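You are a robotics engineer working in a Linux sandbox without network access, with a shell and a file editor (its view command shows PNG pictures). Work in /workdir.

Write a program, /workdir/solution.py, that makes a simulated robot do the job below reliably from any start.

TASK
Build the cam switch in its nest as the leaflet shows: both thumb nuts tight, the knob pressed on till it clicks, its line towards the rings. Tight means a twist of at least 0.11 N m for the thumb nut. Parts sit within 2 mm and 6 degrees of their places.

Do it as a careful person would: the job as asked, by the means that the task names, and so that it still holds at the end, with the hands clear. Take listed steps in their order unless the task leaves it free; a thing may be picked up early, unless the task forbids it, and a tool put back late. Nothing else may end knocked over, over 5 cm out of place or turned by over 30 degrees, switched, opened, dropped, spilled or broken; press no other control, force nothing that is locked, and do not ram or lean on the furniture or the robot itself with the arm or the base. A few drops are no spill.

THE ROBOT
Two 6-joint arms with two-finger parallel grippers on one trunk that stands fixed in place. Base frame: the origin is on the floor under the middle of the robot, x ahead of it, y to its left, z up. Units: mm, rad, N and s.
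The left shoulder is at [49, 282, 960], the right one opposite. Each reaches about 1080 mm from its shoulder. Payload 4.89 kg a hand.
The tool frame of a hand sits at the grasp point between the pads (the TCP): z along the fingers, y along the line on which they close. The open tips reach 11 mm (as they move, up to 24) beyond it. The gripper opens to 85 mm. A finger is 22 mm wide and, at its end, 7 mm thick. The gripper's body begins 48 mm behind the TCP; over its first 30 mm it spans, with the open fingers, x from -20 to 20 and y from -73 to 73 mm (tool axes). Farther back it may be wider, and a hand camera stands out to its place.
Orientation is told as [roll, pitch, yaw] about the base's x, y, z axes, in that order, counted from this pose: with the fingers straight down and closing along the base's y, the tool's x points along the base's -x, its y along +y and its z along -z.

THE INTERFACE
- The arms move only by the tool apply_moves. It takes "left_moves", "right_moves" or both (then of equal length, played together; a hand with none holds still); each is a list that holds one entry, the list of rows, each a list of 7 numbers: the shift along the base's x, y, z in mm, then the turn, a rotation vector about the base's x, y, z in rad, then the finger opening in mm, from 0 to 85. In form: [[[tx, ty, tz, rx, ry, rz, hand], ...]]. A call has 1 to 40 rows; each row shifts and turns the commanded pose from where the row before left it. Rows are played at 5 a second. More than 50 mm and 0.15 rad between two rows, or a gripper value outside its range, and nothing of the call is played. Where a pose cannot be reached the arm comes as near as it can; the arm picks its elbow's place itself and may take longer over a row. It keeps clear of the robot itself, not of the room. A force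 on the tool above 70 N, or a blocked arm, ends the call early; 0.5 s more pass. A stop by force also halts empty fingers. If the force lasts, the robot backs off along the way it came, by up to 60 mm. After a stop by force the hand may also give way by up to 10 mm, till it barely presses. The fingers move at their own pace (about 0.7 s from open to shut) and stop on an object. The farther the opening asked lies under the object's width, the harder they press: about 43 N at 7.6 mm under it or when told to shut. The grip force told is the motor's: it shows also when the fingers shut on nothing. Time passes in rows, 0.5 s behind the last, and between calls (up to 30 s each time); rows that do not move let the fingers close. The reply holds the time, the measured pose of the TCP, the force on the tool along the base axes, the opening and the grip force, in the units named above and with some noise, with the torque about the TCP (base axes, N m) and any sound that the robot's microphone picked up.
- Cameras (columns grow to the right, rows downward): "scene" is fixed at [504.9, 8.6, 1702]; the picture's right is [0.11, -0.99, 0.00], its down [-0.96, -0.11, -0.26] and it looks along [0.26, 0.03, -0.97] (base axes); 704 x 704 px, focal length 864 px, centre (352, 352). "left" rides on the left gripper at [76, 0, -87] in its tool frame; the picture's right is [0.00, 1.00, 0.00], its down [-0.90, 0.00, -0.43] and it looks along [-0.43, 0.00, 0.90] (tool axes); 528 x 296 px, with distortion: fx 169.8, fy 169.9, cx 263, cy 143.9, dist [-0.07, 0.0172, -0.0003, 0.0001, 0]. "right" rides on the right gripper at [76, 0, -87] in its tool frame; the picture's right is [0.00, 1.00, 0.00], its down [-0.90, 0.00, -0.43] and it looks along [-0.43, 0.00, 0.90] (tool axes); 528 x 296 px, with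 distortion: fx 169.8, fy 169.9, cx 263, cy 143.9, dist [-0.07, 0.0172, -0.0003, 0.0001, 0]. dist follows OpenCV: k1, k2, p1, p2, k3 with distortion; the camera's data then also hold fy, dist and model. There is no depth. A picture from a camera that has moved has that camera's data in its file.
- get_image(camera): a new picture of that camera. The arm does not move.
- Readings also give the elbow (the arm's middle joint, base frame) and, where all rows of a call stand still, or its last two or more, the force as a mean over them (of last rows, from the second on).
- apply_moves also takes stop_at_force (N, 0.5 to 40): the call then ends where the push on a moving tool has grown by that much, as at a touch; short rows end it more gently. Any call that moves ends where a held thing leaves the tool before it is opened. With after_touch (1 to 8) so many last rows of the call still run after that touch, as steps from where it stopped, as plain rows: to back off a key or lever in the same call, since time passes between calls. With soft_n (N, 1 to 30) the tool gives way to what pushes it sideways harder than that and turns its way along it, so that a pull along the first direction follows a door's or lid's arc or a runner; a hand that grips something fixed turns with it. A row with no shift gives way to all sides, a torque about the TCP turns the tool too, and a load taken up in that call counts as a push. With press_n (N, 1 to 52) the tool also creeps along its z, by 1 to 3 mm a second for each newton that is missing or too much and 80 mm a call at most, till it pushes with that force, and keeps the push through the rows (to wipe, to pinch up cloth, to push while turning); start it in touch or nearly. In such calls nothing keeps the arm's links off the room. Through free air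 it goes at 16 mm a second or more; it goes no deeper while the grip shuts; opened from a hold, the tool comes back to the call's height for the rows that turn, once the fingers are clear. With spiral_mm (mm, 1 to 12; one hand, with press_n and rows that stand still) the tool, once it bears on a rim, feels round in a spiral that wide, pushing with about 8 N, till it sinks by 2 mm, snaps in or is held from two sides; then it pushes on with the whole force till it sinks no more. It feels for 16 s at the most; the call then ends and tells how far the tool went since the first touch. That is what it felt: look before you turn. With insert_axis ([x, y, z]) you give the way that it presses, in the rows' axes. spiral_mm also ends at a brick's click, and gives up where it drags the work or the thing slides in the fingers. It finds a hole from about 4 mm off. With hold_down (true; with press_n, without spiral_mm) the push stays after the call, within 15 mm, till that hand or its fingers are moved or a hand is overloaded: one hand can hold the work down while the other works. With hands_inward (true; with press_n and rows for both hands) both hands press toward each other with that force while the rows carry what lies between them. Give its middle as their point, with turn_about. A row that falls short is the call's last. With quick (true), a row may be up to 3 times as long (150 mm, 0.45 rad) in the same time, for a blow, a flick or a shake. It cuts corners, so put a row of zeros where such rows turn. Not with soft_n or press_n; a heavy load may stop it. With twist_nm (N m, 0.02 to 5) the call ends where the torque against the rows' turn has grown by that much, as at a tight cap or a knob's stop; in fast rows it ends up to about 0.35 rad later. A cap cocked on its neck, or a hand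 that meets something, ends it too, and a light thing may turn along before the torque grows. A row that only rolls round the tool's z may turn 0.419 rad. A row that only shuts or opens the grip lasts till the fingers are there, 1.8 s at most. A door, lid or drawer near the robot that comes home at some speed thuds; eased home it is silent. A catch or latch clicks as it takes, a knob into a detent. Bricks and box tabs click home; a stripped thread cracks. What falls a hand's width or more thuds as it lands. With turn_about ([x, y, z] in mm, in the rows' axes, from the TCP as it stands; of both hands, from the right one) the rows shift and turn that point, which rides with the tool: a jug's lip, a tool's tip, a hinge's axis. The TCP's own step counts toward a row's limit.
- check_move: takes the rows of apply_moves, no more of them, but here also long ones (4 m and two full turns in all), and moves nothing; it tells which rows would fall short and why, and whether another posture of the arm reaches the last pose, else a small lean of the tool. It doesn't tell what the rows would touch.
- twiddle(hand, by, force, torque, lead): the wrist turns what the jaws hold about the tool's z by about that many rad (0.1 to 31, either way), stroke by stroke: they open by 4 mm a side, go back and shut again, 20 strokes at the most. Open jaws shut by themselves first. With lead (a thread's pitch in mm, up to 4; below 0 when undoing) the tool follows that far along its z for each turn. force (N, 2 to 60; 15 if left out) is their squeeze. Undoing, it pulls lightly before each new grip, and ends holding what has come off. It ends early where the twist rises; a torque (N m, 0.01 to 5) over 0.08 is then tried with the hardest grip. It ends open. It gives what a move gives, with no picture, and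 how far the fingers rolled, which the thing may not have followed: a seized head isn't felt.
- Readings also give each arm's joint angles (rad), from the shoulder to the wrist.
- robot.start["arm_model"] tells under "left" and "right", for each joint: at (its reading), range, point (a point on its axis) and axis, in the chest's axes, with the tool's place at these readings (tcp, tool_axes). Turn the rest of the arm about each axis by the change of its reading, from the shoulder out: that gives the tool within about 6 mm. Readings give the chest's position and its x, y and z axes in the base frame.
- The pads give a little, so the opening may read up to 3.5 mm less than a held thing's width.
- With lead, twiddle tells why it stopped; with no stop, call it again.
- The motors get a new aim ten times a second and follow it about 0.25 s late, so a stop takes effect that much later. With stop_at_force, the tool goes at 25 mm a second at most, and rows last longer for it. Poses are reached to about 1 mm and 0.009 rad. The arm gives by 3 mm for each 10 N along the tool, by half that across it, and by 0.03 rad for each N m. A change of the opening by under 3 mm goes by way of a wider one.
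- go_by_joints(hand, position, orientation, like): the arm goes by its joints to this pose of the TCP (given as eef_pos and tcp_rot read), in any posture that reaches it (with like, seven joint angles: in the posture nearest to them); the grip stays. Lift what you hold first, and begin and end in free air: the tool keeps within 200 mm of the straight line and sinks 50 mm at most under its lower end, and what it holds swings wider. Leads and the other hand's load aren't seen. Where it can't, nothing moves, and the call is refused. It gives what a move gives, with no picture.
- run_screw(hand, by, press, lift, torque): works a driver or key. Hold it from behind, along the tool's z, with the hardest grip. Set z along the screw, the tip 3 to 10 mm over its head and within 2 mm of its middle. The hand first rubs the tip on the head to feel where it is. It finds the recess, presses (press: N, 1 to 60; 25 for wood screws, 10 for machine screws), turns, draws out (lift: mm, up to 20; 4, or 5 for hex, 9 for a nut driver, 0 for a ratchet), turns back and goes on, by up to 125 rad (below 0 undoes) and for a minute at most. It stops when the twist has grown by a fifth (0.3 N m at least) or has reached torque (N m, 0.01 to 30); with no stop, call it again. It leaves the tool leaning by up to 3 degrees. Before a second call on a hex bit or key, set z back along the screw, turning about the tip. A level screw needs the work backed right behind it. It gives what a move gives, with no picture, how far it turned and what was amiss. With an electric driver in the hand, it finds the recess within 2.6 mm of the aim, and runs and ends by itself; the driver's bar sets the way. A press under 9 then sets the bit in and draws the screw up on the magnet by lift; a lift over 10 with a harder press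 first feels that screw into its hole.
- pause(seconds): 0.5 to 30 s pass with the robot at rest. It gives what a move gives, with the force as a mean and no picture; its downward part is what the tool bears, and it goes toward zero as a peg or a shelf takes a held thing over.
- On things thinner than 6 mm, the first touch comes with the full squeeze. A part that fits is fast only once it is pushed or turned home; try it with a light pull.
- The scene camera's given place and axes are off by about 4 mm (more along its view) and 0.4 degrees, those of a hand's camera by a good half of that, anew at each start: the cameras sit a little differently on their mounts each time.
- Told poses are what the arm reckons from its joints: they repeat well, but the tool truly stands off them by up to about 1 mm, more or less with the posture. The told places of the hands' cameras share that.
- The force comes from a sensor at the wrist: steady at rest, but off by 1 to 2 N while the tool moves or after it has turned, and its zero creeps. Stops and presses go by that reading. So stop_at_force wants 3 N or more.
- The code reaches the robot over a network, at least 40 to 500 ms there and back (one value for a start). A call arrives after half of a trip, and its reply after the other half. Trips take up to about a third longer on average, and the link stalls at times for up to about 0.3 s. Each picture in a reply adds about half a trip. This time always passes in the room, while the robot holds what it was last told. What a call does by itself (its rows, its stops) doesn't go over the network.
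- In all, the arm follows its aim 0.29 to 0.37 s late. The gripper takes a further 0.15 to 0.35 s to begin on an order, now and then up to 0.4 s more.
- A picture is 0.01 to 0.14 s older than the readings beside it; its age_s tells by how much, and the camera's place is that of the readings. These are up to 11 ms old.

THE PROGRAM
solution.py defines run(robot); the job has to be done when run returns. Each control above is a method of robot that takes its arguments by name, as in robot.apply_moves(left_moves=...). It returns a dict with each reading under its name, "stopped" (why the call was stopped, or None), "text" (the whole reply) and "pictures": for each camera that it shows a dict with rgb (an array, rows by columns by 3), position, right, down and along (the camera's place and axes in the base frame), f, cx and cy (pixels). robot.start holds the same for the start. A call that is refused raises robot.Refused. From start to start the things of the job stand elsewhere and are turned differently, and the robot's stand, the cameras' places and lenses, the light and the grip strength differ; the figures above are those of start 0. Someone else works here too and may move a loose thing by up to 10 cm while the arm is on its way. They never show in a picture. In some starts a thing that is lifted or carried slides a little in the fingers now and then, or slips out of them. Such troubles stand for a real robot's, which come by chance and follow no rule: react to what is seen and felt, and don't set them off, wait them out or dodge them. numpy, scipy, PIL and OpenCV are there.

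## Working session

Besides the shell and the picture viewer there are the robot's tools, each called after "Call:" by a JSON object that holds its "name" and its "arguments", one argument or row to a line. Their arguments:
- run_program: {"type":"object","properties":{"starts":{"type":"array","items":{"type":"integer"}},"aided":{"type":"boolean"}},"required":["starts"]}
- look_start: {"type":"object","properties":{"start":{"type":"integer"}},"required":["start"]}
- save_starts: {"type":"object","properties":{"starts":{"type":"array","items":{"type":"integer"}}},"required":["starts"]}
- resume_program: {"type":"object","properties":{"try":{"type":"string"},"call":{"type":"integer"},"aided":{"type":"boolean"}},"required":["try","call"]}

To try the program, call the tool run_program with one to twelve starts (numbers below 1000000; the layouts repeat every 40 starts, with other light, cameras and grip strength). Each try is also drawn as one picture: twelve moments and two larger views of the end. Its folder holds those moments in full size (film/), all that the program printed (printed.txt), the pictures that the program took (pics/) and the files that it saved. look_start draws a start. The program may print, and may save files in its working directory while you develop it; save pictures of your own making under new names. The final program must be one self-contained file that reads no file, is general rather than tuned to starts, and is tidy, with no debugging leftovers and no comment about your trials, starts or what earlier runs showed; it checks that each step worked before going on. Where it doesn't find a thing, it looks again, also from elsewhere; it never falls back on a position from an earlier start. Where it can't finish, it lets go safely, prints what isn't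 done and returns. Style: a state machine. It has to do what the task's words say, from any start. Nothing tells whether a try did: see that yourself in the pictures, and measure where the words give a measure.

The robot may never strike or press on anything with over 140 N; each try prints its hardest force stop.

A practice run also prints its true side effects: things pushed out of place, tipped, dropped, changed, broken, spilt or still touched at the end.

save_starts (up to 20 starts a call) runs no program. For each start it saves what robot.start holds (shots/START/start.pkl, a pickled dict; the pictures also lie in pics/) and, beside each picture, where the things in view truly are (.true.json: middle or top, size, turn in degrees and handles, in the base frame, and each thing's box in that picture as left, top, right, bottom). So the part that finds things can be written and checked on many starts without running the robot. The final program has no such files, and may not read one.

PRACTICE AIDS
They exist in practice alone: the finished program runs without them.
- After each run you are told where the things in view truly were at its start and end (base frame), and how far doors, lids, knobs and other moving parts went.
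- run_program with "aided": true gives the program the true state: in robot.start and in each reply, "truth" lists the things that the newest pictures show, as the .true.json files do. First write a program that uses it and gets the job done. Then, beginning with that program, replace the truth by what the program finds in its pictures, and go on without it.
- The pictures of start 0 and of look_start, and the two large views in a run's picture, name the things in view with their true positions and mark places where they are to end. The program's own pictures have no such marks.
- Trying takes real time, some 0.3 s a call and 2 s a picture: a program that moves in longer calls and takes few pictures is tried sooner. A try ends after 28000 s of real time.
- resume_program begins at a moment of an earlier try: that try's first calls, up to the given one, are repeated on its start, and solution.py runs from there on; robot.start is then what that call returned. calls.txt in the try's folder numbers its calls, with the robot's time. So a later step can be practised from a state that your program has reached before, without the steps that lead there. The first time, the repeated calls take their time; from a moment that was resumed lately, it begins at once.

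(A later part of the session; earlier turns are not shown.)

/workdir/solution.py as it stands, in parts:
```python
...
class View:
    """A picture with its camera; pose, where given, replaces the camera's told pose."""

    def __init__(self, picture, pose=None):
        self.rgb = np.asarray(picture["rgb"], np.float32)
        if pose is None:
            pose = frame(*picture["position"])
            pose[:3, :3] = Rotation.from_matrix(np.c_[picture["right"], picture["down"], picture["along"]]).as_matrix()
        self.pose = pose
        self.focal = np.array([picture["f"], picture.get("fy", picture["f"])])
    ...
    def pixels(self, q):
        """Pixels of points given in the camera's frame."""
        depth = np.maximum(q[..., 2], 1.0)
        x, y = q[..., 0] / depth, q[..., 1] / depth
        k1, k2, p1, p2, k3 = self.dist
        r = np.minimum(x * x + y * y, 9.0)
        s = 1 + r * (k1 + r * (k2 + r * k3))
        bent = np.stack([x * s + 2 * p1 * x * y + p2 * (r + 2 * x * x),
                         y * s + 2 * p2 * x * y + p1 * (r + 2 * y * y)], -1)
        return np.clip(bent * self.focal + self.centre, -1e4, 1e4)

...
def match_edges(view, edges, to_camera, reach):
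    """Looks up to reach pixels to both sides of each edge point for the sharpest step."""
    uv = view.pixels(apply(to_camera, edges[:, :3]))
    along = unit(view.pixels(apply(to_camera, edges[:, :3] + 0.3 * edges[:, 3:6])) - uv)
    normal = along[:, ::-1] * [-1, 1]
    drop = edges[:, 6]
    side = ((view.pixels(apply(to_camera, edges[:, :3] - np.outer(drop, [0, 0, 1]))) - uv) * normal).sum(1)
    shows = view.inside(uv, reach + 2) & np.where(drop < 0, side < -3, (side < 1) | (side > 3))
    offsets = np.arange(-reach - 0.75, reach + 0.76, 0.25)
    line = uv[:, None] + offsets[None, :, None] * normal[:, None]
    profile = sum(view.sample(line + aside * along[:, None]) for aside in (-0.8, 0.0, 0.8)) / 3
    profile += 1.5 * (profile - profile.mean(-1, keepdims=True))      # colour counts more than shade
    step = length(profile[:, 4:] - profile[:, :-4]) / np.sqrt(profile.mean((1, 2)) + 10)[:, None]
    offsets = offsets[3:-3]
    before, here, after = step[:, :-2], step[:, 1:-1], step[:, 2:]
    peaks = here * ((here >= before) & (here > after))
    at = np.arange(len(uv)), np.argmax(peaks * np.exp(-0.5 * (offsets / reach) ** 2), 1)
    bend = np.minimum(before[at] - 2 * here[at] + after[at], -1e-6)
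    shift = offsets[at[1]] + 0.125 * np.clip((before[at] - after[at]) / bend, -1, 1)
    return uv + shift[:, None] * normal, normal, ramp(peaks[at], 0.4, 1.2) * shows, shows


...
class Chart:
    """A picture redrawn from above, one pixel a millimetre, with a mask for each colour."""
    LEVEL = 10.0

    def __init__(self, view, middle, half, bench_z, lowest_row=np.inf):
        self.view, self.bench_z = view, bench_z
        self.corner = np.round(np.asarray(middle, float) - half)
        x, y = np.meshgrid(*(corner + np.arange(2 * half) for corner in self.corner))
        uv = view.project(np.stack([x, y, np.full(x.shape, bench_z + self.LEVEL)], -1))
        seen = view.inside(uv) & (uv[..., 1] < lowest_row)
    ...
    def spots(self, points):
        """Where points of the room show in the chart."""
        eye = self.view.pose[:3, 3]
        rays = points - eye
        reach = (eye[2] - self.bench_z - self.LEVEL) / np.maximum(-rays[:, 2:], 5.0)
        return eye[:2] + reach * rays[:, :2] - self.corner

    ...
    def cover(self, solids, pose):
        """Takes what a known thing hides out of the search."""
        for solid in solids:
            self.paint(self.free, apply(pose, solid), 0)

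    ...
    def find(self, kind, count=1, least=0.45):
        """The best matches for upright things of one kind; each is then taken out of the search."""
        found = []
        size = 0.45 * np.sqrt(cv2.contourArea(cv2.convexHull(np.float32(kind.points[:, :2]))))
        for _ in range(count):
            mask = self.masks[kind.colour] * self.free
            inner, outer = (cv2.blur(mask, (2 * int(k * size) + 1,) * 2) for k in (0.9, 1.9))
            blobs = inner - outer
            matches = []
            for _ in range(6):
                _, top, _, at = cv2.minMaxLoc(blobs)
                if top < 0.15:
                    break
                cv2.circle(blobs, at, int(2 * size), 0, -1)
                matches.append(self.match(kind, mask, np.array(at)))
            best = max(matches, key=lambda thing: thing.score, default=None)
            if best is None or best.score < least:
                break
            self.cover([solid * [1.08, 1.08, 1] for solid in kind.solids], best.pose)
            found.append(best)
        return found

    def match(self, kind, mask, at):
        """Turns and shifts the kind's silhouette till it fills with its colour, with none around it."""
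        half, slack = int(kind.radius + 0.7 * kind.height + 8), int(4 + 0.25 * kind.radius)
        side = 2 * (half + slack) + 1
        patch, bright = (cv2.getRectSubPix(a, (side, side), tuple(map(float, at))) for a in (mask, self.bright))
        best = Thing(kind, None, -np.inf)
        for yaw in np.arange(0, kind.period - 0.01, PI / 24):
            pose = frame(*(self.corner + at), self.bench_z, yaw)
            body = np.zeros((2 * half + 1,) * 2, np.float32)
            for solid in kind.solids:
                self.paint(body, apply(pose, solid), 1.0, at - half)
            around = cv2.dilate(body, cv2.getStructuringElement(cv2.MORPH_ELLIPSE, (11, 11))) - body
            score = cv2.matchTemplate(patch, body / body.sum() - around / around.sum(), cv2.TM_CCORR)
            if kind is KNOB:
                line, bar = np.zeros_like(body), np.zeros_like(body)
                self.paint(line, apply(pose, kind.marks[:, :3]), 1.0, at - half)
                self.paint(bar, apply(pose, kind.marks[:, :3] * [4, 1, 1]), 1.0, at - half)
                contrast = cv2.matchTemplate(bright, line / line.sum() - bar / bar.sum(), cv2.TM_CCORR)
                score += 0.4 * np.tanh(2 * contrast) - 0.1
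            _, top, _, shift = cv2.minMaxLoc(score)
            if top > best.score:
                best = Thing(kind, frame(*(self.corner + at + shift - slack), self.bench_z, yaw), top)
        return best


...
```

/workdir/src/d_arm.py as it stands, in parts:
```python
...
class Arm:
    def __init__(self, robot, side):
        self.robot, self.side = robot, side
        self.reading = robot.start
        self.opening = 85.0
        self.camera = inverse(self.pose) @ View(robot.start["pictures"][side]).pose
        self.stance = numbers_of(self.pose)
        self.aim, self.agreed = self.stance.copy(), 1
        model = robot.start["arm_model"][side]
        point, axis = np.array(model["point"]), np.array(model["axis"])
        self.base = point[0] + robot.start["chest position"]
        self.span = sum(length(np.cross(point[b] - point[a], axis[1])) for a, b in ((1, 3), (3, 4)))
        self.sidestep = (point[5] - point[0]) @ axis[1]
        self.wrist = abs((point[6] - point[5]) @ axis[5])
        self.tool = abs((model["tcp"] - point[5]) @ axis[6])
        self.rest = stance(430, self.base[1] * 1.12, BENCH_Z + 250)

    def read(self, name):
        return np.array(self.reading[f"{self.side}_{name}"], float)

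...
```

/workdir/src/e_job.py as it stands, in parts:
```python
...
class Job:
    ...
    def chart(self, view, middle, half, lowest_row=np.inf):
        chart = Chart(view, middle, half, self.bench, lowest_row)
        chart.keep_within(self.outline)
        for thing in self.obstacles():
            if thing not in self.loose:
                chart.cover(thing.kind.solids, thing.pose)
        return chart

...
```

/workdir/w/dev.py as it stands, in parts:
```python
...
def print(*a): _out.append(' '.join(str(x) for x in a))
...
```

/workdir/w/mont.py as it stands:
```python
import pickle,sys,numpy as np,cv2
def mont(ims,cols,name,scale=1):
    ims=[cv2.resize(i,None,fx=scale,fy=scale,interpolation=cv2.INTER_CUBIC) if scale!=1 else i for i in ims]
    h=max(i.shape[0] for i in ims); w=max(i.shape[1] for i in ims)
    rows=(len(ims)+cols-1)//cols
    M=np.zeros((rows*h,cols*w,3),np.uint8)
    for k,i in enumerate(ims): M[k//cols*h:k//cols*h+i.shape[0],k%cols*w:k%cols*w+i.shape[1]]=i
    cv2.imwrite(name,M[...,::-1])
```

View /workdir/w/o.png

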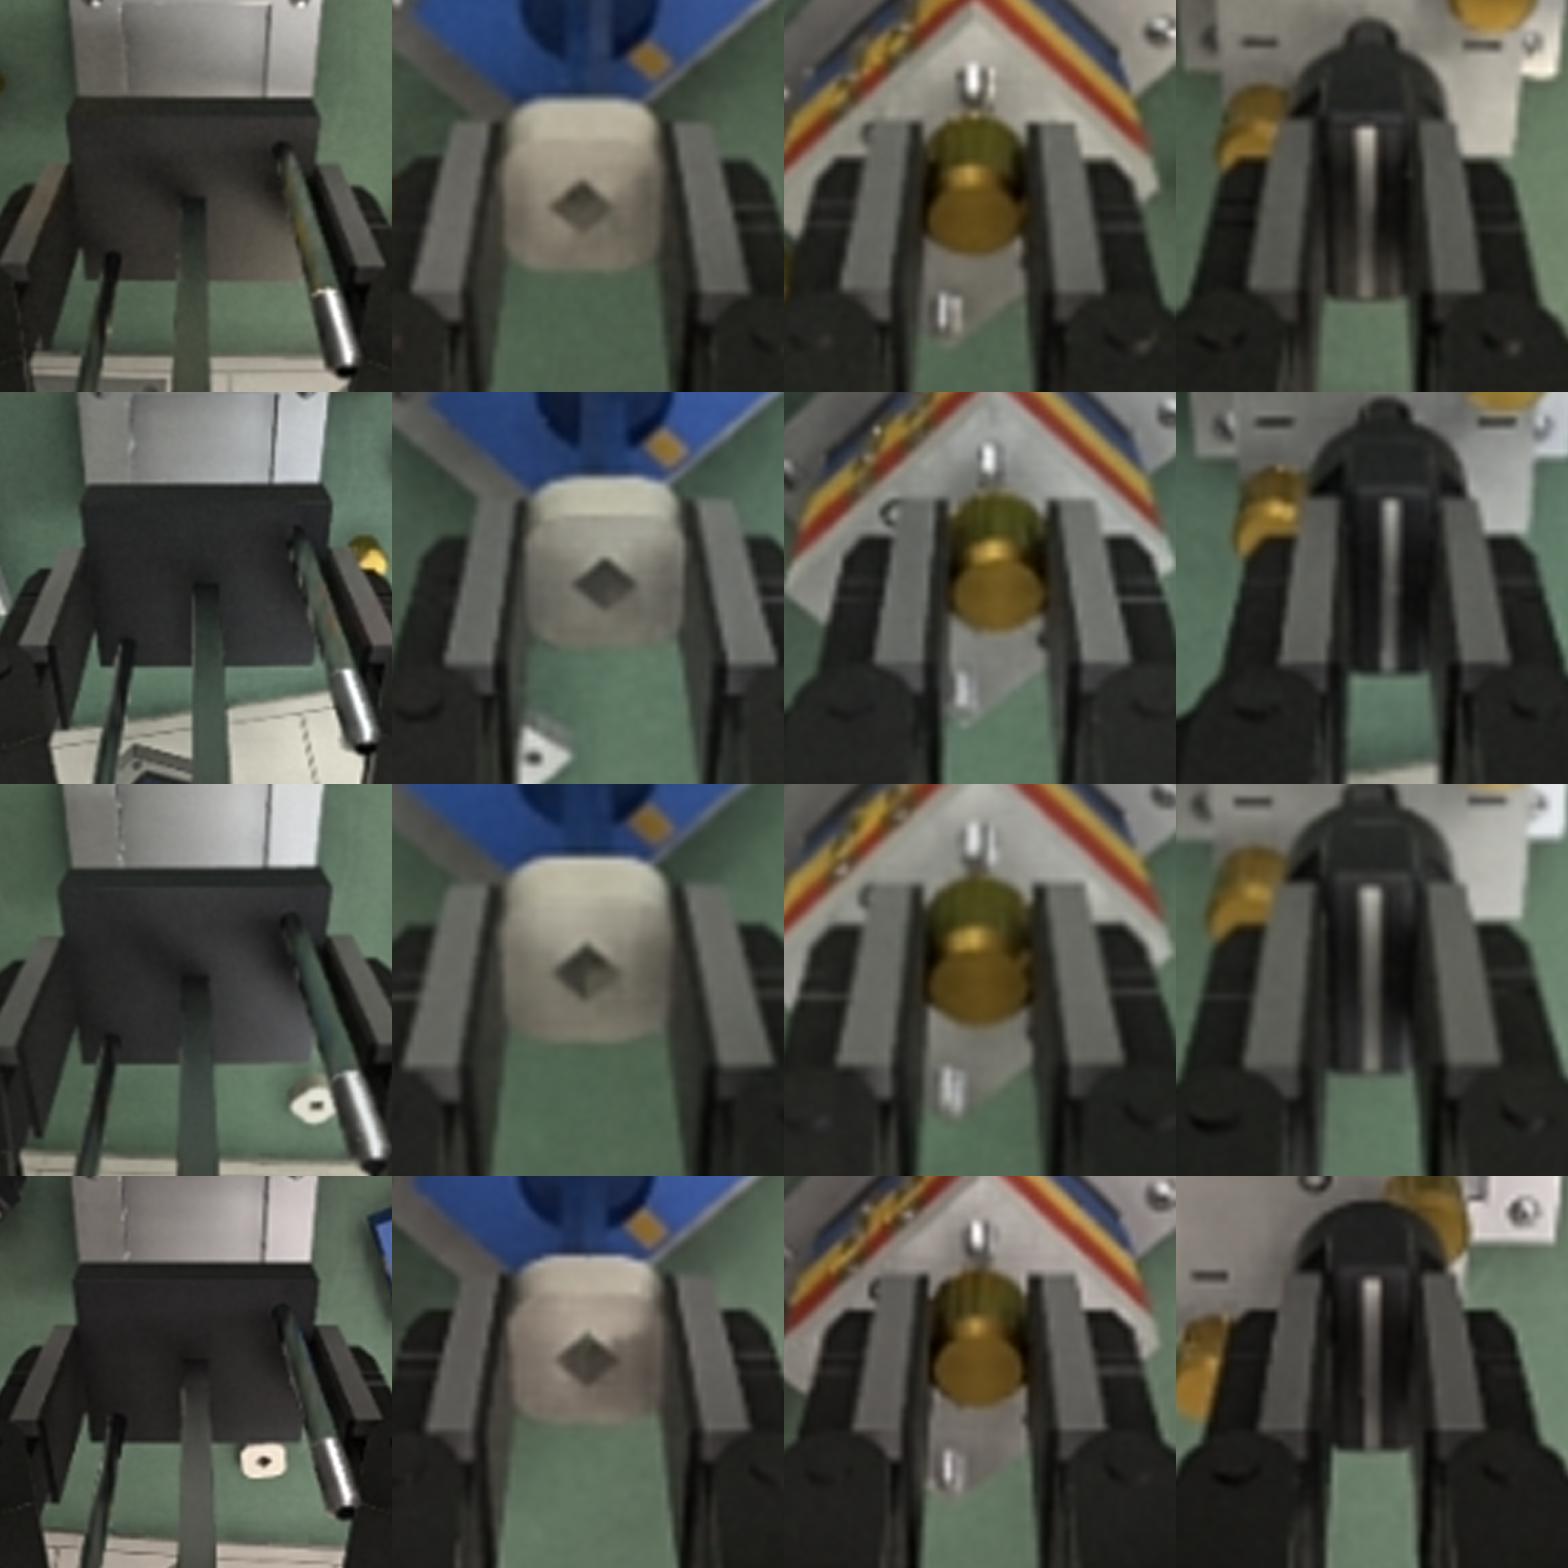

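```bash
cd /workdir && cp -r src src_v1 && cat > src/a_geom.py <<'E'
"""Builds the cam switch in its nest, in the order of the leaflet.

The scene camera finds the things roughly. The hand nearer to the nest (the
builder) calibrates its camera on the nest, measures each part from close by,
fits it and looks whether it sits. A part that is out of the builder's reach,
hemmed in, tipped over or askew in the fingers is first stood on a free spot.
Units: mm, rad, N, N m.
"""
from collections import Counter
from dataclasses import dataclass
from enum import Enum, auto
from functools import cached_property
from itertools import product

import cv2
import numpy as np
from scipy.optimize import least_squares
from scipy.spatial import ConvexHull
from scipy.spatial.transform import Rotation

PI = np.pi
UP = np.array([0.0, 0.0, 1.0])
BENCH_Z = 730.0


# ---------------------------------------------------------------- geometry

def frame(x=0.0, y=0.0, z=0.0, yaw=0.0, pitch=0.0, roll=0.0):
    cy, sy, cp, sp = np.cos(yaw), np.sin(yaw), np.cos(pitch), np.sin(pitch)
    cr, sr = np.cos(roll), np.sin(roll)
    return np.array([[cy * cp, cy * sp * sr - sy * cr, cy * sp * cr + sy * sr, x],
                     [sy * cp, sy * sp * sr + cy * cr, sy * sp * cr - cy * sr, y],
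                     [-sp, cp * sr, cp * cr, z],
                     [0.0, 0.0, 0.0, 1.0]])


def inverse(T):
    return np.linalg.inv(T)


def apply(T, points):
    return np.asarray(points, float) @ T[:3, :3].T + T[:3, 3]


def yaw_of(T):
    return np.arctan2(T[1, 0], T[0, 0])


def numbers_of(T):
    """The six numbers from which frame() makes T."""
    return np.r_[T[:3, 3], yaw_of(T), -np.arcsin(np.clip(T[2, 0], -1, 1)), np.arctan2(T[2, 1], T[2, 2])]


def wrap(angle, period=2 * PI):
    return (angle + period / 2) % period - period / 2


def length(v):
    return np.linalg.norm(v, axis=-1)


def unit(v):
    return v / np.maximum(length(v), 1e-9)[..., None]


def grid(*axes):
    return np.stack(np.meshgrid(*axes), -1).reshape(-1, len(axes))


def circle(radius, x=0.0, y=0.0, lobes=0.0):
    """An outline, anticlockwise; with lobes, that of a cam."""
    a = np.linspace(0, 2 * PI, 4 * int(max(3, 0.9 * radius)), endpoint=False)
    r = radius + lobes * np.cos(4 * a)
    return np.c_[x + r * np.cos(a), y + r * np.sin(a)]


def oblong(half_x, half_y):
    return np.array([(1.0, -1.0), (1.0, 1.0), (-1.0, 1.0), (-1.0, -1.0)]) * (half_x, half_y)


def rim(outline, z, facing=1, drop=0.0):
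    """Edge points round an outline on a face that looks up (1) or down (-1), with a side face of height drop.

    An edge point is four vectors: its place, the edge's direction, and the normals of the two
    faces that meet there, each as long as its face is wide.
    """
    cap = facing * np.ptp(outline, axis=0).mean() * UP
    corners = np.c_[outline, np.full(len(outline), z)]
    points = []
    for start, end in zip(corners, np.roll(corners, -1, 0)):
        along = unit(end - start)
        side = drop * np.cross(along, UP) if drop else cap
        places = np.linspace(start, end, max(1, int(length(end - start) / 2)) + 2)[1:-1]
        points += [(place, along, cap, side) for place in places]
    return np.array(points)


class Prism:
    """A convex outline drawn up from low to high."""

    def __init__(self, outline, low, high):
        self.points = np.array([(x, y, z) for z in (low, high) for x, y in outline])
        self.hull = Hull(self.points)
        sides = np.cross(np.roll(self.points, -1, 0)[:len(outline)] * (1, 1, 0) - self.points[:len(outline)], UP)
        uprights = [((*corner, z), UP, sides[i - 1], sides[i])
                    for i, corner in enumerate(outline) for z in np.arange(low + 2.5, high - 2, 2)]
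        self.edges = np.r_[rim(outline, high, 1, high - low), rim(outline, low, -1, high - low), uprights]


class Hull:
    def __init__(self, points):
        faces = np.unique(ConvexHull(points).equations.round(4), axis=0)
        self.normals, self.offsets = faces[:, :3].T, faces[:, 3]

    def distance(self, points):
        """How far each point lies outside, at least."""
        return (points @ self.normals + self.offsets).max(-1)

    def entry(self, eye, points, skin=0.8):
        """Where the lines from eye (0) through the points (1) get under its skin; inf where they miss."""
        rate = (points - eye) @ self.normals + 1e-9
        at = -(eye @ self.normals + self.offsets + skin) / rate
        near, far = np.where(rate < 0, at, -np.inf).max(-1), np.where(rate > 0, at, np.inf).min(-1)
        return np.where(near < far, near, np.inf)


E
python3 - <<'E'
s=open('/workdir/src/a_geom.py').read()
i=s.index('class Prism:'); j=s.index('class Hull:')
hull=s[j:].replace('class Hull:\n','class Solid:\n    """The convex hull of some points."""\n\n').replace("        faces = np.unique","        self.points = np.asarray(points, float)\n        faces = np.unique")
prism='''class Prism(Solid):
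    """A convex outline drawn up from low to high."""

    def __init__(self, outline, low, high):
        super().__init__([(x, y, z) for z in (low, high) for x, y in outline])
        sides = [(dy, -dx, 0.0) for dx, dy in np.roll(outline, -1, 0) - outline]
        uprights = [((*corner, z), UP, sides[i - 1], sides[i])
                    for i, corner in enumerate(outline) for z in np.arange(low + 2.5, high - 2, 2)]
        self.edges = np.vstack([rim(outline, high, 1, high - low), rim(outline, low, -1, high - low), uprights])


'''
open('/workdir/src/a_geom.py','w').write(s[:i]+hull+prism)
E
cat > src/b_parts.py <<'E'
# ------------------------------------------------------------------- parts

@dataclass(frozen=True)
class Grip:
    """Two opposite faces of a part, for the pads."""
    yaw: float               # of the hand against the part
    width: float
    half_length: float
    low: float
    high: float
    true: bool = True        # it holds the part well enough to fit it

    @cached_property
    def points(self):
        return grid(np.linspace(-1, 1, 9) * self.half_length, [0], np.linspace(self.low, self.high, 9))


@dataclass(frozen=True, eq=False)
class Kind:
    """A sort of thing, in its own frame: the origin is the middle of its foot."""
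    name: str
    colour: str
    solids: tuple
    period: float            # it looks the same after this turn
    marks: tuple = ()        # edges within its top and bottom faces
    grips: tuple = ()
    grip_z: float = 0.0      # finger tips over its foot
    pins: tuple = ()         # thin, mirroring solids that pictures hardly show

    @cached_property
    def points(self):
        return np.vstack([solid.points for solid in self.solids + self.pins])

    @cached_property
    def middle(self):
        return UP * max(solid.points[:, 2].max() for solid in self.solids) / 2

    @cached_property
    def radius(self):
        return length(self.points[:, :2]).max()

    @cached_property
    def edges(self):
        return np.vstack([solid.edges for solid in self.solids] + list(self.marks))


RODS = ((20.0, 16.0), (-20.0, -16.0))
ROD_TOP, SHAFT_TOP, THREAD_PITCH = 68.7, 72.0, 0.8
NEST_TOP, NEST_FLOOR = 12.0, 8.0


def slab(name, colour, thickness, grip_z, **more):
    return Kind(name, colour, (Prism(oblong(28, 24), 0, thickness),), PI, grip_z=grip_z,
                grips=(Grip(0, 48, 28, 0, thickness), Grip(PI / 2, 56, 24, 0, thickness)), **more)


def holes(thickness, top_radius):
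    """The marks of the holes for the rods and the shaft, on both faces."""
    return tuple(rim(outline, z, facing) for z, facing, radius in ((thickness, 1, top_radius), (0, -1, 5))
                 for outline in (circle(radius), circle(2.8, *RODS[0]), circle(2.8, *RODS[1])))


NEST = Kind("nest", "grey", (Prism(oblong(48, 36), 0, NEST_TOP),), PI)
PLATE = slab("shaft plate", "dark", 12, 5.5,
             pins=(Prism(oblong(3, 3), 12, SHAFT_TOP), *(Prism(circle(3, *rod), 12, ROD_TOP) for rod in RODS)))
BLUE, YELLOW, RED = (slab(colour + " deck", colour, 13, 2.0, marks=holes(13, 14.2))
                     for colour in ("blue", "yellow", "red"))
DIAL = slab("dial plate", "light", 9, 1.5, marks=holes(9, 5) + tuple(rim(circle(3, 0, y), 9) for y in (-20, 20)))
CAM = Kind("cam", "light", (Prism(circle(12, lobes=1), 0, 10),), PI / 2, (rim(oblong(3.3, 3.3), 10),),
           tuple(Grip(i * PI / 8, 22, 6, 0, 10) if i % 4 == 2 else Grip(i * PI / 8, 25, 2, 0, 10, False)
                 for i in range(8)), 2.0)
NUT = Kind("thumb nut", "brass", (Prism(circle(7.45), 0, 15.5),), PI / 12, (rim(circle(3), 0, -1),),
           tuple(Grip(i * PI / 12, 14.7, 1.5, 1, 15) for i in range(12)), 5.0)
KNOB = Kind("knob", "dark", (Prism(circle(13), 0, 12), Prism(oblong(5.5, 15.8), 12, 27)), PI,
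            (rim(oblong(1.2, 14), 27),), (Grip(PI / 2, 12, 14, 12, 27), Grip(0, 32, 4, 12, 27, False)), 17.0)

LEAFLET_HALF, LEAFLET_TOP = 210.0, 262.0
LEAFLET = Kind("leaflet", "light", (Solid([(x, y, z) for x, z in ((0, 0), (150, LEAFLET_TOP), (193, 0))
                                           for y in (-LEAFLET_HALF - 4, LEAFLET_HALF + 4)]),), 2 * PI)


@dataclass(frozen=True)
class Step:
    """A step of the leaflet: where the part's foot ends in the nest's frame, and how high it first engages."""
    kind: Kind
    seat: tuple
    entry: float


ON_RODS, ON_SHAFT = NEST_FLOOR + ROD_TOP, NEST_FLOOR + SHAFT_TOP
STEPS = (Step(PLATE, (0, 0, NEST_FLOOR), NEST_TOP),
         Step(BLUE, (0, 0, 20), ON_RODS), Step(CAM, (0, 0, 22.5), ON_SHAFT),
         Step(YELLOW, (0, 0, 33), ON_RODS), Step(CAM, (0, 0, 35.5), ON_SHAFT),
         Step(RED, (0, 0, 46), ON_RODS), Step(CAM, (0, 0, 48.5), ON_SHAFT),
         Step(DIAL, (0, 0, 59), ON_RODS),
         Step(NUT, (*RODS[0], 68), ON_RODS), Step(NUT, (*RODS[1], 68), ON_RODS),
         Step(KNOB, (0, 0, 68.5), ON_SHAFT))


@dataclass(eq=False)
class Thing:
    kind: Kind
    pose: np.ndarray
    score: float = 1.0
    sure: bool = True        # it is known which way up it lies

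    @property
    def middle(self):
        return apply(self.pose, self.kind.middle)

    @property
    def xy(self):
        return self.middle[:2]

    @property
    def points(self):
        return apply(self.pose, self.kind.points)

    @property
    def tilt(self):
        return np.arccos(np.clip(self.pose[2, 2], -1, 1))

    def nudged(self, x):
        """Its pose after the shift and the turn about its middle that the six numbers x give."""
        return frame(*(self.middle + x[:3]), *x[3:]) @ frame(*-self.middle) @ self.pose

    def distance(self, points):
        points = apply(inverse(self.pose), points)
        return np.min([solid.distance(points) for solid in self.kind.solids + self.kind.pins], 0)

    def entry(self, eye, points):
        eye, points = (apply(inverse(self.pose), p) for p in (eye, points))
        return np.min([solid.entry(eye, points) for solid in self.kind.solids + self.kind.pins], 0)


E
cat > src/c_vision.py <<'E'
# ------------------------------------------------------------------ vision

def ramp(value, low, high):
    return np.clip((value - low) / (high - low), 0, 1).astype(np.float32)


def blur(image, sigma):
    return cv2.GaussianBlur(image, (0, 0), sigma)


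def quarter(image):
    return cv2.resize(np.float32(image), None, fx=0.25, fy=0.25, interpolation=cv2.INTER_AREA)


def vivid(rgb):
    """Makes colour count more than shade."""
    return rgb + 1.5 * (rgb - rgb.mean(-1, keepdims=True))


def colour_masks(rgb, seen=True):
    """How far each pixel has each colour, judged against the green bench around it."""
    log = np.log(np.maximum(rgb, 0) + 4)
    tint = log[..., ::2] - log[..., 1:2]
    green = (tint[..., 0] < -0.08) & (tint[..., 1] < -0.03) & (tint.sum(-1) < -0.2) & seen
    red, blue = np.moveaxis(tint - (np.median(tint[green], 0) if green.sum() > 400 else (-0.19, -0.17)), -1, 0)
    bench = ramp(np.hypot(red, blue), 0.15, 0.08) * seen
    shade, share = quarter(log[..., 1] * (bench > 0.9)), quarter(bench > 0.9)
    level = (blur(shade, 8) + 0.01 * shade.sum() / (share.sum() + 1)) / (blur(share, 8) + 0.01)
    bright = log[..., 1] - cv2.resize(level, rgb.shape[1::-1])
    masks = {"blue": ramp(blue - red, 0.2, 0.4), "red": ramp(red + np.minimum(blue, 0), 0.4, 0.6),
             "yellow": ramp(-blue, 0.1, 0.3)}
    grey = (1 - bench) * (1 - np.maximum.reduce(list(masks.values())))
    masks.update(bench=bench, bright=bright, grey=grey, light=grey * ramp(bright, -0.1, 0.15),
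                 dark=np.maximum(grey * ramp(bright, 0.15, -0.05), ramp(bright, -0.9, -1.2) * (grey + bench)),
                 brass=np.maximum(ramp(-blue, 0.06, 0.18), 0.7 * grey * ramp(bright, 0.2, 0.4)))
    return {name: np.float32(mask * seen) for name, mask in masks.items()}


class View:
    """A picture with its camera; pose, where given, replaces the camera's told pose."""

    def __init__(self, picture, pose=None, lowest_row=np.inf):
        self.rgb = np.asarray(picture["rgb"], np.float32)
        if pose is None:
            pose = frame(*picture["position"])
            pose[:3, :3] = Rotation.from_matrix(np.c_[picture["right"], picture["down"], picture["along"]]).as_matrix()
        self.pose, self.lowest_row = pose, lowest_row
        self.focal = np.array([picture["f"], picture.get("fy", picture["f"])], np.float32)
        self.centre = np.array([picture["cx"], picture["cy"]], np.float32) - 0.5
        self.dist = picture.get("dist", (0, 0, 0, 0, 0))

    @property
    def eye(self):
        return self.pose[:3, 3]

    @cached_property
    def masks(self):
        return colour_masks(blur(self.rgb, 0.7))

    @cached_property
    def tones(self):
        return vivid(2 * np.sqrt(blur(self.rgb, 0.6) + 10))

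    def pixels(self, q):
        """Pixels of points given in the camera's frame."""
        depth = np.maximum(q[..., 2], 1.0)
        x, y = q[..., 0] / depth, q[..., 1] / depth
        k1, k2, p1, p2, k3 = self.dist
        r = np.minimum(x * x + y * y, 9.0)
        s = 1 + r * (k1 + r * (k2 + r * k3))
        bent = np.stack([x * s + 2 * p1 * x * y + p2 * (r + 2 * x * x),
                         y * s + 2 * p2 * x * y + p1 * (r + 2 * y * y)], -1)
        return np.clip(bent * self.focal + self.centre, -1e4, 1e4)

    def project(self, points):
        return self.pixels(apply(inverse(self.pose), points))

    def inside(self, uv, margin=0.0):
        size = np.array(self.rgb.shape[1::-1])
        return np.all((uv >= margin) & (uv <= size - 1 - margin), -1)

    @staticmethod
    def sample(image, uv, smoothness=cv2.INTER_LINEAR):
        return cv2.remap(image, uv.astype(np.float32), None, smoothness, borderMode=cv2.BORDER_REPLICATE)

    def trace(self, edges, poses):
        """For each pose in the camera's frame: the edge points' pixels, their normals, and which of them show."""
        poses = np.float32(poses)
        place, along, *faces = np.float32(edges).swapaxes(0, 1)[:, None] @ poses[:, :3, :3].swapaxes(1, 2)
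        place = place + poses[:, None, :3, 3]
        uv = self.pixels(place)
        normal = unit(self.pixels(place + 0.3 * along) - uv)[..., ::-1] * np.float32([-1, 1])
        widths = [-self.focal[0] * (face * place).sum(-1) / (place * place).sum(-1) for face in faces]
        wide, narrow = np.maximum(*widths), np.minimum(*widths)
        level = (wide > 3) & ((narrow < 1) | (narrow > 3))
        upright = (wide * narrow < 0) & (np.abs((along * unit(place)).sum(-1)) < 0.9)
        return uv, normal, np.where(edges[:, 1, 2] == 0, level, upright) & self.inside(uv, 6)

    def edges_of(self, thing, others=()):
        """The edge points of a thing that this view should show."""
        edges = thing.kind.edges
        edges = edges[self.trace(edges, [inverse(self.pose) @ thing.pose])[2][0]]
        points = apply(thing.pose, edges[:, 0])
        entries = np.array([other.entry(self.eye, points) for other in (thing, *others)])
        shows = entries.min(0) > 1
        if thing.kind.colour in ("dark", "brass"):      # these show only their outline and their marks
            shows &= np.isinf(entries[0]) | np.all(edges[:, 2] == edges[:, 3], -1)
        return edges[shows]

    def match(self, edges, pose, reach):
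        """Looks up to reach pixels to both sides of each edge point for the sharpest step."""
        uv, normal, _ = (a[0] for a in self.trace(edges, [pose]))
        offsets = np.arange(-reach - 0.75, reach + 0.76, 0.25)
        line = uv[:, None] + offsets[None, :, None] * normal[:, None]
        along = normal[:, None, ::-1] * [1, -1]
        profile = vivid(sum(self.sample(self.rgb, line + a * along, cv2.INTER_CUBIC) for a in (-0.8, 0.0, 0.8)) / 3)
        step = length(profile[:, 4:] - profile[:, :-4]) / np.sqrt(np.abs(profile.mean((1, 2))) + 10)[:, None]
        offsets = offsets[3:-3]
        before, here, after = step[:, :-2], step[:, 1:-1], step[:, 2:]
        peaks = here * ((here >= before) & (here > after))
        at = np.arange(len(uv)), np.argmax(peaks * np.exp(-0.5 * (offsets / reach) ** 2), 1)
        bend = np.minimum(before[at] - 2 * here[at] + after[at], -1e-6)
        shift = offsets[at[1]] + 0.125 * np.clip((before[at] - after[at]) / bend, -1, 1)
        return uv + shift[:, None] * normal, normal, ramp(peaks[at], 0.4, 1.2)


def fit(views, thing, spread, others=(), reaches=(4, 2.5, 1.5), mount_spread=(0,) * 6):
    """Nudges a thing, and if allowed the camera on its mount, till its edges lie on those of the pictures.

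    The spreads tell about how far each of the six numbers may be off. Gives the thing, scored by
    the share of its edges that the pictures bear out, and the camera's nudge.
    """
    spread = np.r_[spread, mount_spread].astype(float)
    numbers = np.diag(spread)[:, spread > 0]
    sights = [(view, view.edges_of(thing, others)) for view in views]
    sights = [(view, edges) for view, edges in sights if len(edges) > 7]
    if not sights:
        return Thing(thing.kind, thing.pose, 0.0), frame()

    def poses(x):
        pose, mount = thing.nudged(numbers[:6] @ x), frame(*numbers[6:] @ x)
        return [inverse(view.pose @ mount) @ pose for view, _ in sights]

    def misses(x):
        uv = np.vstack([view.pixels(apply(pose, edges[:, 0])) for (view, edges), pose in zip(sights, poses(x))])
        return ((uv - found) * normal).sum(1)

    def residuals(x):
        miss, scale = misses(x), 0.2 * reach
        return np.r_[weight * np.sign(miss) * scale * np.sqrt(np.log1p((miss / scale) ** 2)), 0.4 * x]

    x = np.zeros(numbers.shape[1])
    for reach in reaches:
        matches = [view.match(edges, pose, reach) for (view, edges), pose in zip(sights, poses(x))]
        found, normal, weight = map(np.concatenate, zip(*matches))
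        x = least_squares(residuals, x, max_nfev=12).x
    borne_out = (np.abs(misses(x)) < 0.8) & (weight > 0.2)
    return Thing(thing.kind, thing.nudged(numbers[:6] @ x), borne_out.mean()), frame(*numbers[6:] @ x)


def best_of(things):
    return max(things, key=lambda thing: thing.score, default=None)


def likeness(view, kind, poses, reach):
    """How well each pose lays the kind's body on its colour and its edges within reach pixels of steps."""
    edges = kind.edges[::1 + len(kind.edges) // 130]
    poses = inverse(view.pose) @ poses
    uv, normal, shows = view.trace(edges, poses)
    step = length(view.sample(view.tones, uv + reach * normal) - view.sample(view.tones, uv - reach * normal))
    body = 0.8 * uv + 0.2 * uv.mean(1, keepdims=True)
    return (np.tanh(step / 4) * shows).sum(1) / (shows.sum(1) + 3) + view.sample(view.masks[kind.colour], body).mean(1)


def locate(views, kind, places, others):
    """Finds a part that lies anyhow, its middle near one of the places, by breeding the likeliest poses."""
    chance = np.random.default_rng(0)
    odds = np.ones(len(places))
    for view in views:
        column, row = np.clip(view.project(places).round().astype(int), 0, np.array(view.rgb.shape[1::-1]) - 1).T
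        odds *= blur(view.masks[kind.colour], kind.radius / 4)[row, column] ** 2 + 1e-3
    found = []
    for pitch, yaw in ((0, 0), (PI, 0), (PI / 2, kind.period / 2), (PI / 2, 0)):
        middles = chance.choice(places, 1500, p=odds / odds.sum())
        turns = Rotation.from_euler("ZYZ", [(a, pitch, yaw) for a in chance.uniform(0, 2 * PI, len(middles))])
        for reach in np.geomspace(2 + kind.radius / 10, 1, 12):
            poses = np.tile(frame(), (len(middles), 1, 1))
            poses[:, :3, :3], poses[:, :3, 3] = turns.as_matrix(), middles - turns.apply(kind.middle)
            buried = np.min([other.distance(middles) for other in others], 0) < 2
            score = np.mean([likeness(view, kind, poses, reach) for view in views], 0) - buried
            parents = np.tile(np.argsort(-score)[:24], 12)
            noise = reach * chance.normal(size=(len(parents), 6)) * (np.arange(len(parents)) // 24 / 11)[:, None]
            middles = middles[parents] + noise[:, :3]
            turns = Rotation.from_rotvec(noise[:, 3:] / (4 + kind.radius / 2)) * turns[parents]
        for flip in (frame(), frame(roll=PI), frame(pitch=PI)):
            pose = poses[parents[0]] @ frame(*kind.middle) @ flip @ frame(*-kind.middle)
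            found.append(fit(views, Thing(kind, pose), (3, 3, 3, 0.2, 0.2, 0.2), others, (2.5, 1.5))[0])
    return found


class Chart:
    """A picture redrawn from above, one pixel a millimetre, with a mask for each colour."""
    LEVEL = 10.0

    def __init__(self, view, middle, half, bench_z):
        self.view, self.bench_z = view, bench_z
        self.corner = np.round(np.asarray(middle, float) - half)
        x, y = np.meshgrid(*(corner + np.arange(2 * half) for corner in self.corner))
        uv = view.project(np.stack([x, y, np.full(x.shape, bench_z + self.LEVEL)], -1))
        seen = view.inside(uv) & (uv[..., 1] < view.lowest_row)
        self.masks = colour_masks(view.sample(blur(view.rgb, 0.7), uv, cv2.INTER_CUBIC), seen)
        self.free = np.uint8(seen)

    def spots(self, points):
        """Where points of the room show in the chart."""
        eye = self.view.eye
        rays = points - eye
        reach = (eye[2] - self.bench_z - self.LEVEL) / np.maximum(-rays[:, 2:], 5.0)
        return eye[:2] + reach * rays[:, :2] - self.corner

    def paint(self, image, points, value, origin=(0, 0)):
        hull = cv2.convexHull(np.int32(np.round(8 * (self.spots(points) - origin))))
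        cv2.fillConvexPoly(image, hull, value, shift=3)

    def cover(self, thing):
        """Takes what a known thing hides out of the search."""
        for solid in thing.kind.solids + thing.kind.pins:
            outward = unit((solid.points - solid.points.mean(0)) * [1, 1, 0])
            self.paint(self.free, apply(thing.pose, solid.points + 2 * outward), 0)

    def bench_outline(self):
        solid = cv2.morphologyEx(np.uint8(blur(self.masks["bench"], 2) > 0.8), cv2.MORPH_OPEN, np.ones((9, 9)))
        contours = cv2.findContours(solid, cv2.RETR_EXTERNAL, cv2.CHAIN_APPROX_SIMPLE)[0]
        if not contours:
            return None
        return cv2.convexHull(max(contours, key=cv2.contourArea))[:, 0] + self.corner

    def keep_within(self, outline):
        within = cv2.fillConvexPoly(np.zeros_like(self.free), cv2.convexHull(np.int32(outline - self.corner)), 1)
        self.free &= cv2.dilate(within, np.ones((5, 5)))

    def find_leaflet(self):
        """Finds the leaflet by its lower edge: a long border with paper behind it and bench before it."""
        paper, bench = quarter(self.masks["light"]), quarter(self.masks["bench"])
        x, y = 4.0 * np.mgrid[-64:65, -64:65][::-1]
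        found = []
        for yaw in np.radians(np.arange(-50, 51, 2)):
            back, side = x * np.cos(yaw) + y * np.sin(yaw), np.abs(y * np.cos(yaw) - x * np.sin(yaw))
            sheet, front, ends = (np.float32(m) / m.sum() for m in (
                (back > 0) & (back < 24) & (side < LEAFLET_HALF), (back < 0) & (back > -24) & (side < LEAFLET_HALF),
                (back > 0) & (back < 24) & (side > LEAFLET_HALF + 8) & (side < LEAFLET_HALF + 40)))
            score = cv2.filter2D(paper, -1, sheet - 0.2 * ends, borderType=cv2.BORDER_CONSTANT) \
                + cv2.filter2D(bench, -1, front - sheet, borderType=cv2.BORDER_CONSTANT)
            _, top, _, at = cv2.minMaxLoc(score)
            if top > 1:
                found.append(Thing(LEAFLET, frame(*(self.corner + 4 * np.array(at) + 1.5), self.bench_z, yaw), top))
        return best_of(found)

    def find(self, kind, count=1, least=0.45):
        """The best matches for upright things of one kind; each is then taken out of the search."""
        found = []
        size = 0.45 * np.sqrt(cv2.contourArea(cv2.convexHull(np.float32(kind.points[:, :2]))))
        for _ in range(count):
            mask = self.masks[kind.colour] * self.free
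            inner, outer = (cv2.blur(mask, (2 * int(k * size) + 1,) * 2) for k in (0.9, 1.9))
            blobs = inner - outer
            matches = []
            for _ in range(6):
                _, top, _, at = cv2.minMaxLoc(blobs)
                if top < 0.15:
                    break
                cv2.circle(blobs, at, int(2 * size), 0, -1)
                matches.append(self.match(kind, mask, np.array(at)))
            best = best_of(matches)
            if best is None or best.score < least:
                break
            self.cover(best)
            found.append(best)
        return found

    def match(self, kind, mask, at):
        """Turns and shifts the kind's silhouette till it fills with its colour, with none around it."""
        half, slack = int(kind.radius + 1.4 * kind.middle[2] + 8), int(4 + 0.25 * kind.radius)
        side = 2 * (half + slack) + 1
        patch, bright = (cv2.getRectSubPix(a, (side, side), at.astype(float)) for a in (mask, self.masks["bright"]))
        found = []
        for yaw in np.arange(0, kind.period - 0.01, PI / 24):
            pose = frame(*(self.corner + at), self.bench_z, yaw)
            body = np.zeros((2 * half + 1,) * 2, np.float32)
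            for solid in kind.solids:
                self.paint(body, apply(pose, solid.points), 1.0, at - half)
            around = cv2.dilate(body, cv2.getStructuringElement(cv2.MORPH_ELLIPSE, (11, 11))) - body
            score = cv2.matchTemplate(patch, body / body.sum() - around / around.sum(), cv2.TM_CCORR)
            if kind is KNOB:
                line, bar = np.zeros_like(body), np.zeros_like(body)
                self.paint(line, apply(pose, kind.marks[0][:, 0]), 1.0, at - half)
                self.paint(bar, apply(pose, kind.marks[0][:, 0] * [4, 1, 1]), 1.0, at - half)
                contrast = cv2.matchTemplate(bright, line / line.sum() - bar / bar.sum(), cv2.TM_CCORR)
                score += 0.4 * np.tanh(2 * contrast) - 0.1
            _, top, _, shift = cv2.minMaxLoc(score)
            found.append(Thing(kind, frame(*(self.corner + at + shift - slack), self.bench_z, yaw), top))
        return best_of(found)


E
cat w/t_scene.py; python3 -c "import numpy,scipy,cv2,sys;print(numpy.__version__,scipy.__version__,cv2.__version__,sys.version)"
```

```text
import sys,pickle,json,time; sys.path.insert(0,'w')
from mont import mont
exec(''.join(open(f'src/{f}.py').read() for f in ['a_geom','b_parts','c_vision']))
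names={'shaft plate':PLATE,'blue contact deck':BLUE,'red contact deck':RED,'yellow contact deck':YELLOW,'dial plate':DIAL,'switch cam':CAM,'thumb nut':NUT,'bar knob':KNOB}
ims=[]
for i in range(20):
    s=pickle.load(open(f'shots/{i}/start.pkl','rb')); v=View(s['pictures']['scene'])
    T=json.load(open(f'shots/{i}/pics/000_scene.true.json'))['things']
    t0=time.time()
    c=Chart(v,(800,50),560,730.)
    out=c.bench_outline(); c.keep_within(out)
    lf=c.find_leaflet(); c.cover([LEAFLET_FACE*[1,1.03,1]],lf)
    F=[]
    for k,n in [(NEST,1),(BLUE,1),(YELLOW,1),(RED,1),(DIAL,1),(PLATE,1),(KNOB,1),(CAM,3),(NUT,2)]:
        F+=c.find(k,n)
    ex=[]
    for k in (NEST,BLUE,YELLOW,RED,DIAL,PLATE,KNOB,CAM,NUT):
        fr=c.free.copy(); ex+=[(f.kind.name,round(f.score,2),f.xy.tolist()) for f in c.find(k,1,0.4)]; c.free=fr
    n=F[0]
    msg=f'{i} nest {n.xy} {np.degrees(yaw_of(n.pose)):.0f} {n.score:.2f} dL {length(n.xy-[60,420]):.0f} dR {length(n.xy-[60,-420]):.0f} leaf {lf[:2,3]} {np.degrees(yaw_of(lf)):.0f}'
    far=0;near=999;sc={}
    for t in T:
        if t['name']=='leaflet':
            a=np.radians(t['yaw']+90); msg+=f" (true {np.round(np.array(t['centre'][:2])-96.5*np.array([np.cos(a),np.sin(a)]))} {t['yaw']+90})"
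        if t['name'] not in names: continue
        k=names[t['name']]; p=np.array(t['centre'][:2])
        far=max(far,min(length(p-[60,420]),length(p-[60,-420])))
        q=apply(inverse(lf),t['centre'])
        if abs(q[1])<230: near=min(near,-q[0])
        f=min([f for f in F if f.kind is k],key=lambda f:length(f.xy-p),default=None)
        if f is None or length(f.xy-p)>22: msg+=f' MISS {k.name}'; continue
        e=np.degrees(wrap(yaw_of(f.pose)-np.radians(t['yaw']),k.period))
        sc[k.name[:3]]=min(sc.get(k.name[:3],9),round(f.score,2))
        if abs(e)>10: msg+=f' YAW {k.name} {e:.0f}'
    print(msg,f'far {far:.0f} near {near:.0f}',list(sc.values()),ex,f'{time.time()-t0:.1f}s')
2.3.5 1.16.1 4.12.0 3.13.15 (main, Aug  5 2026, 12:25:43) [GCC 15.3.0]
```

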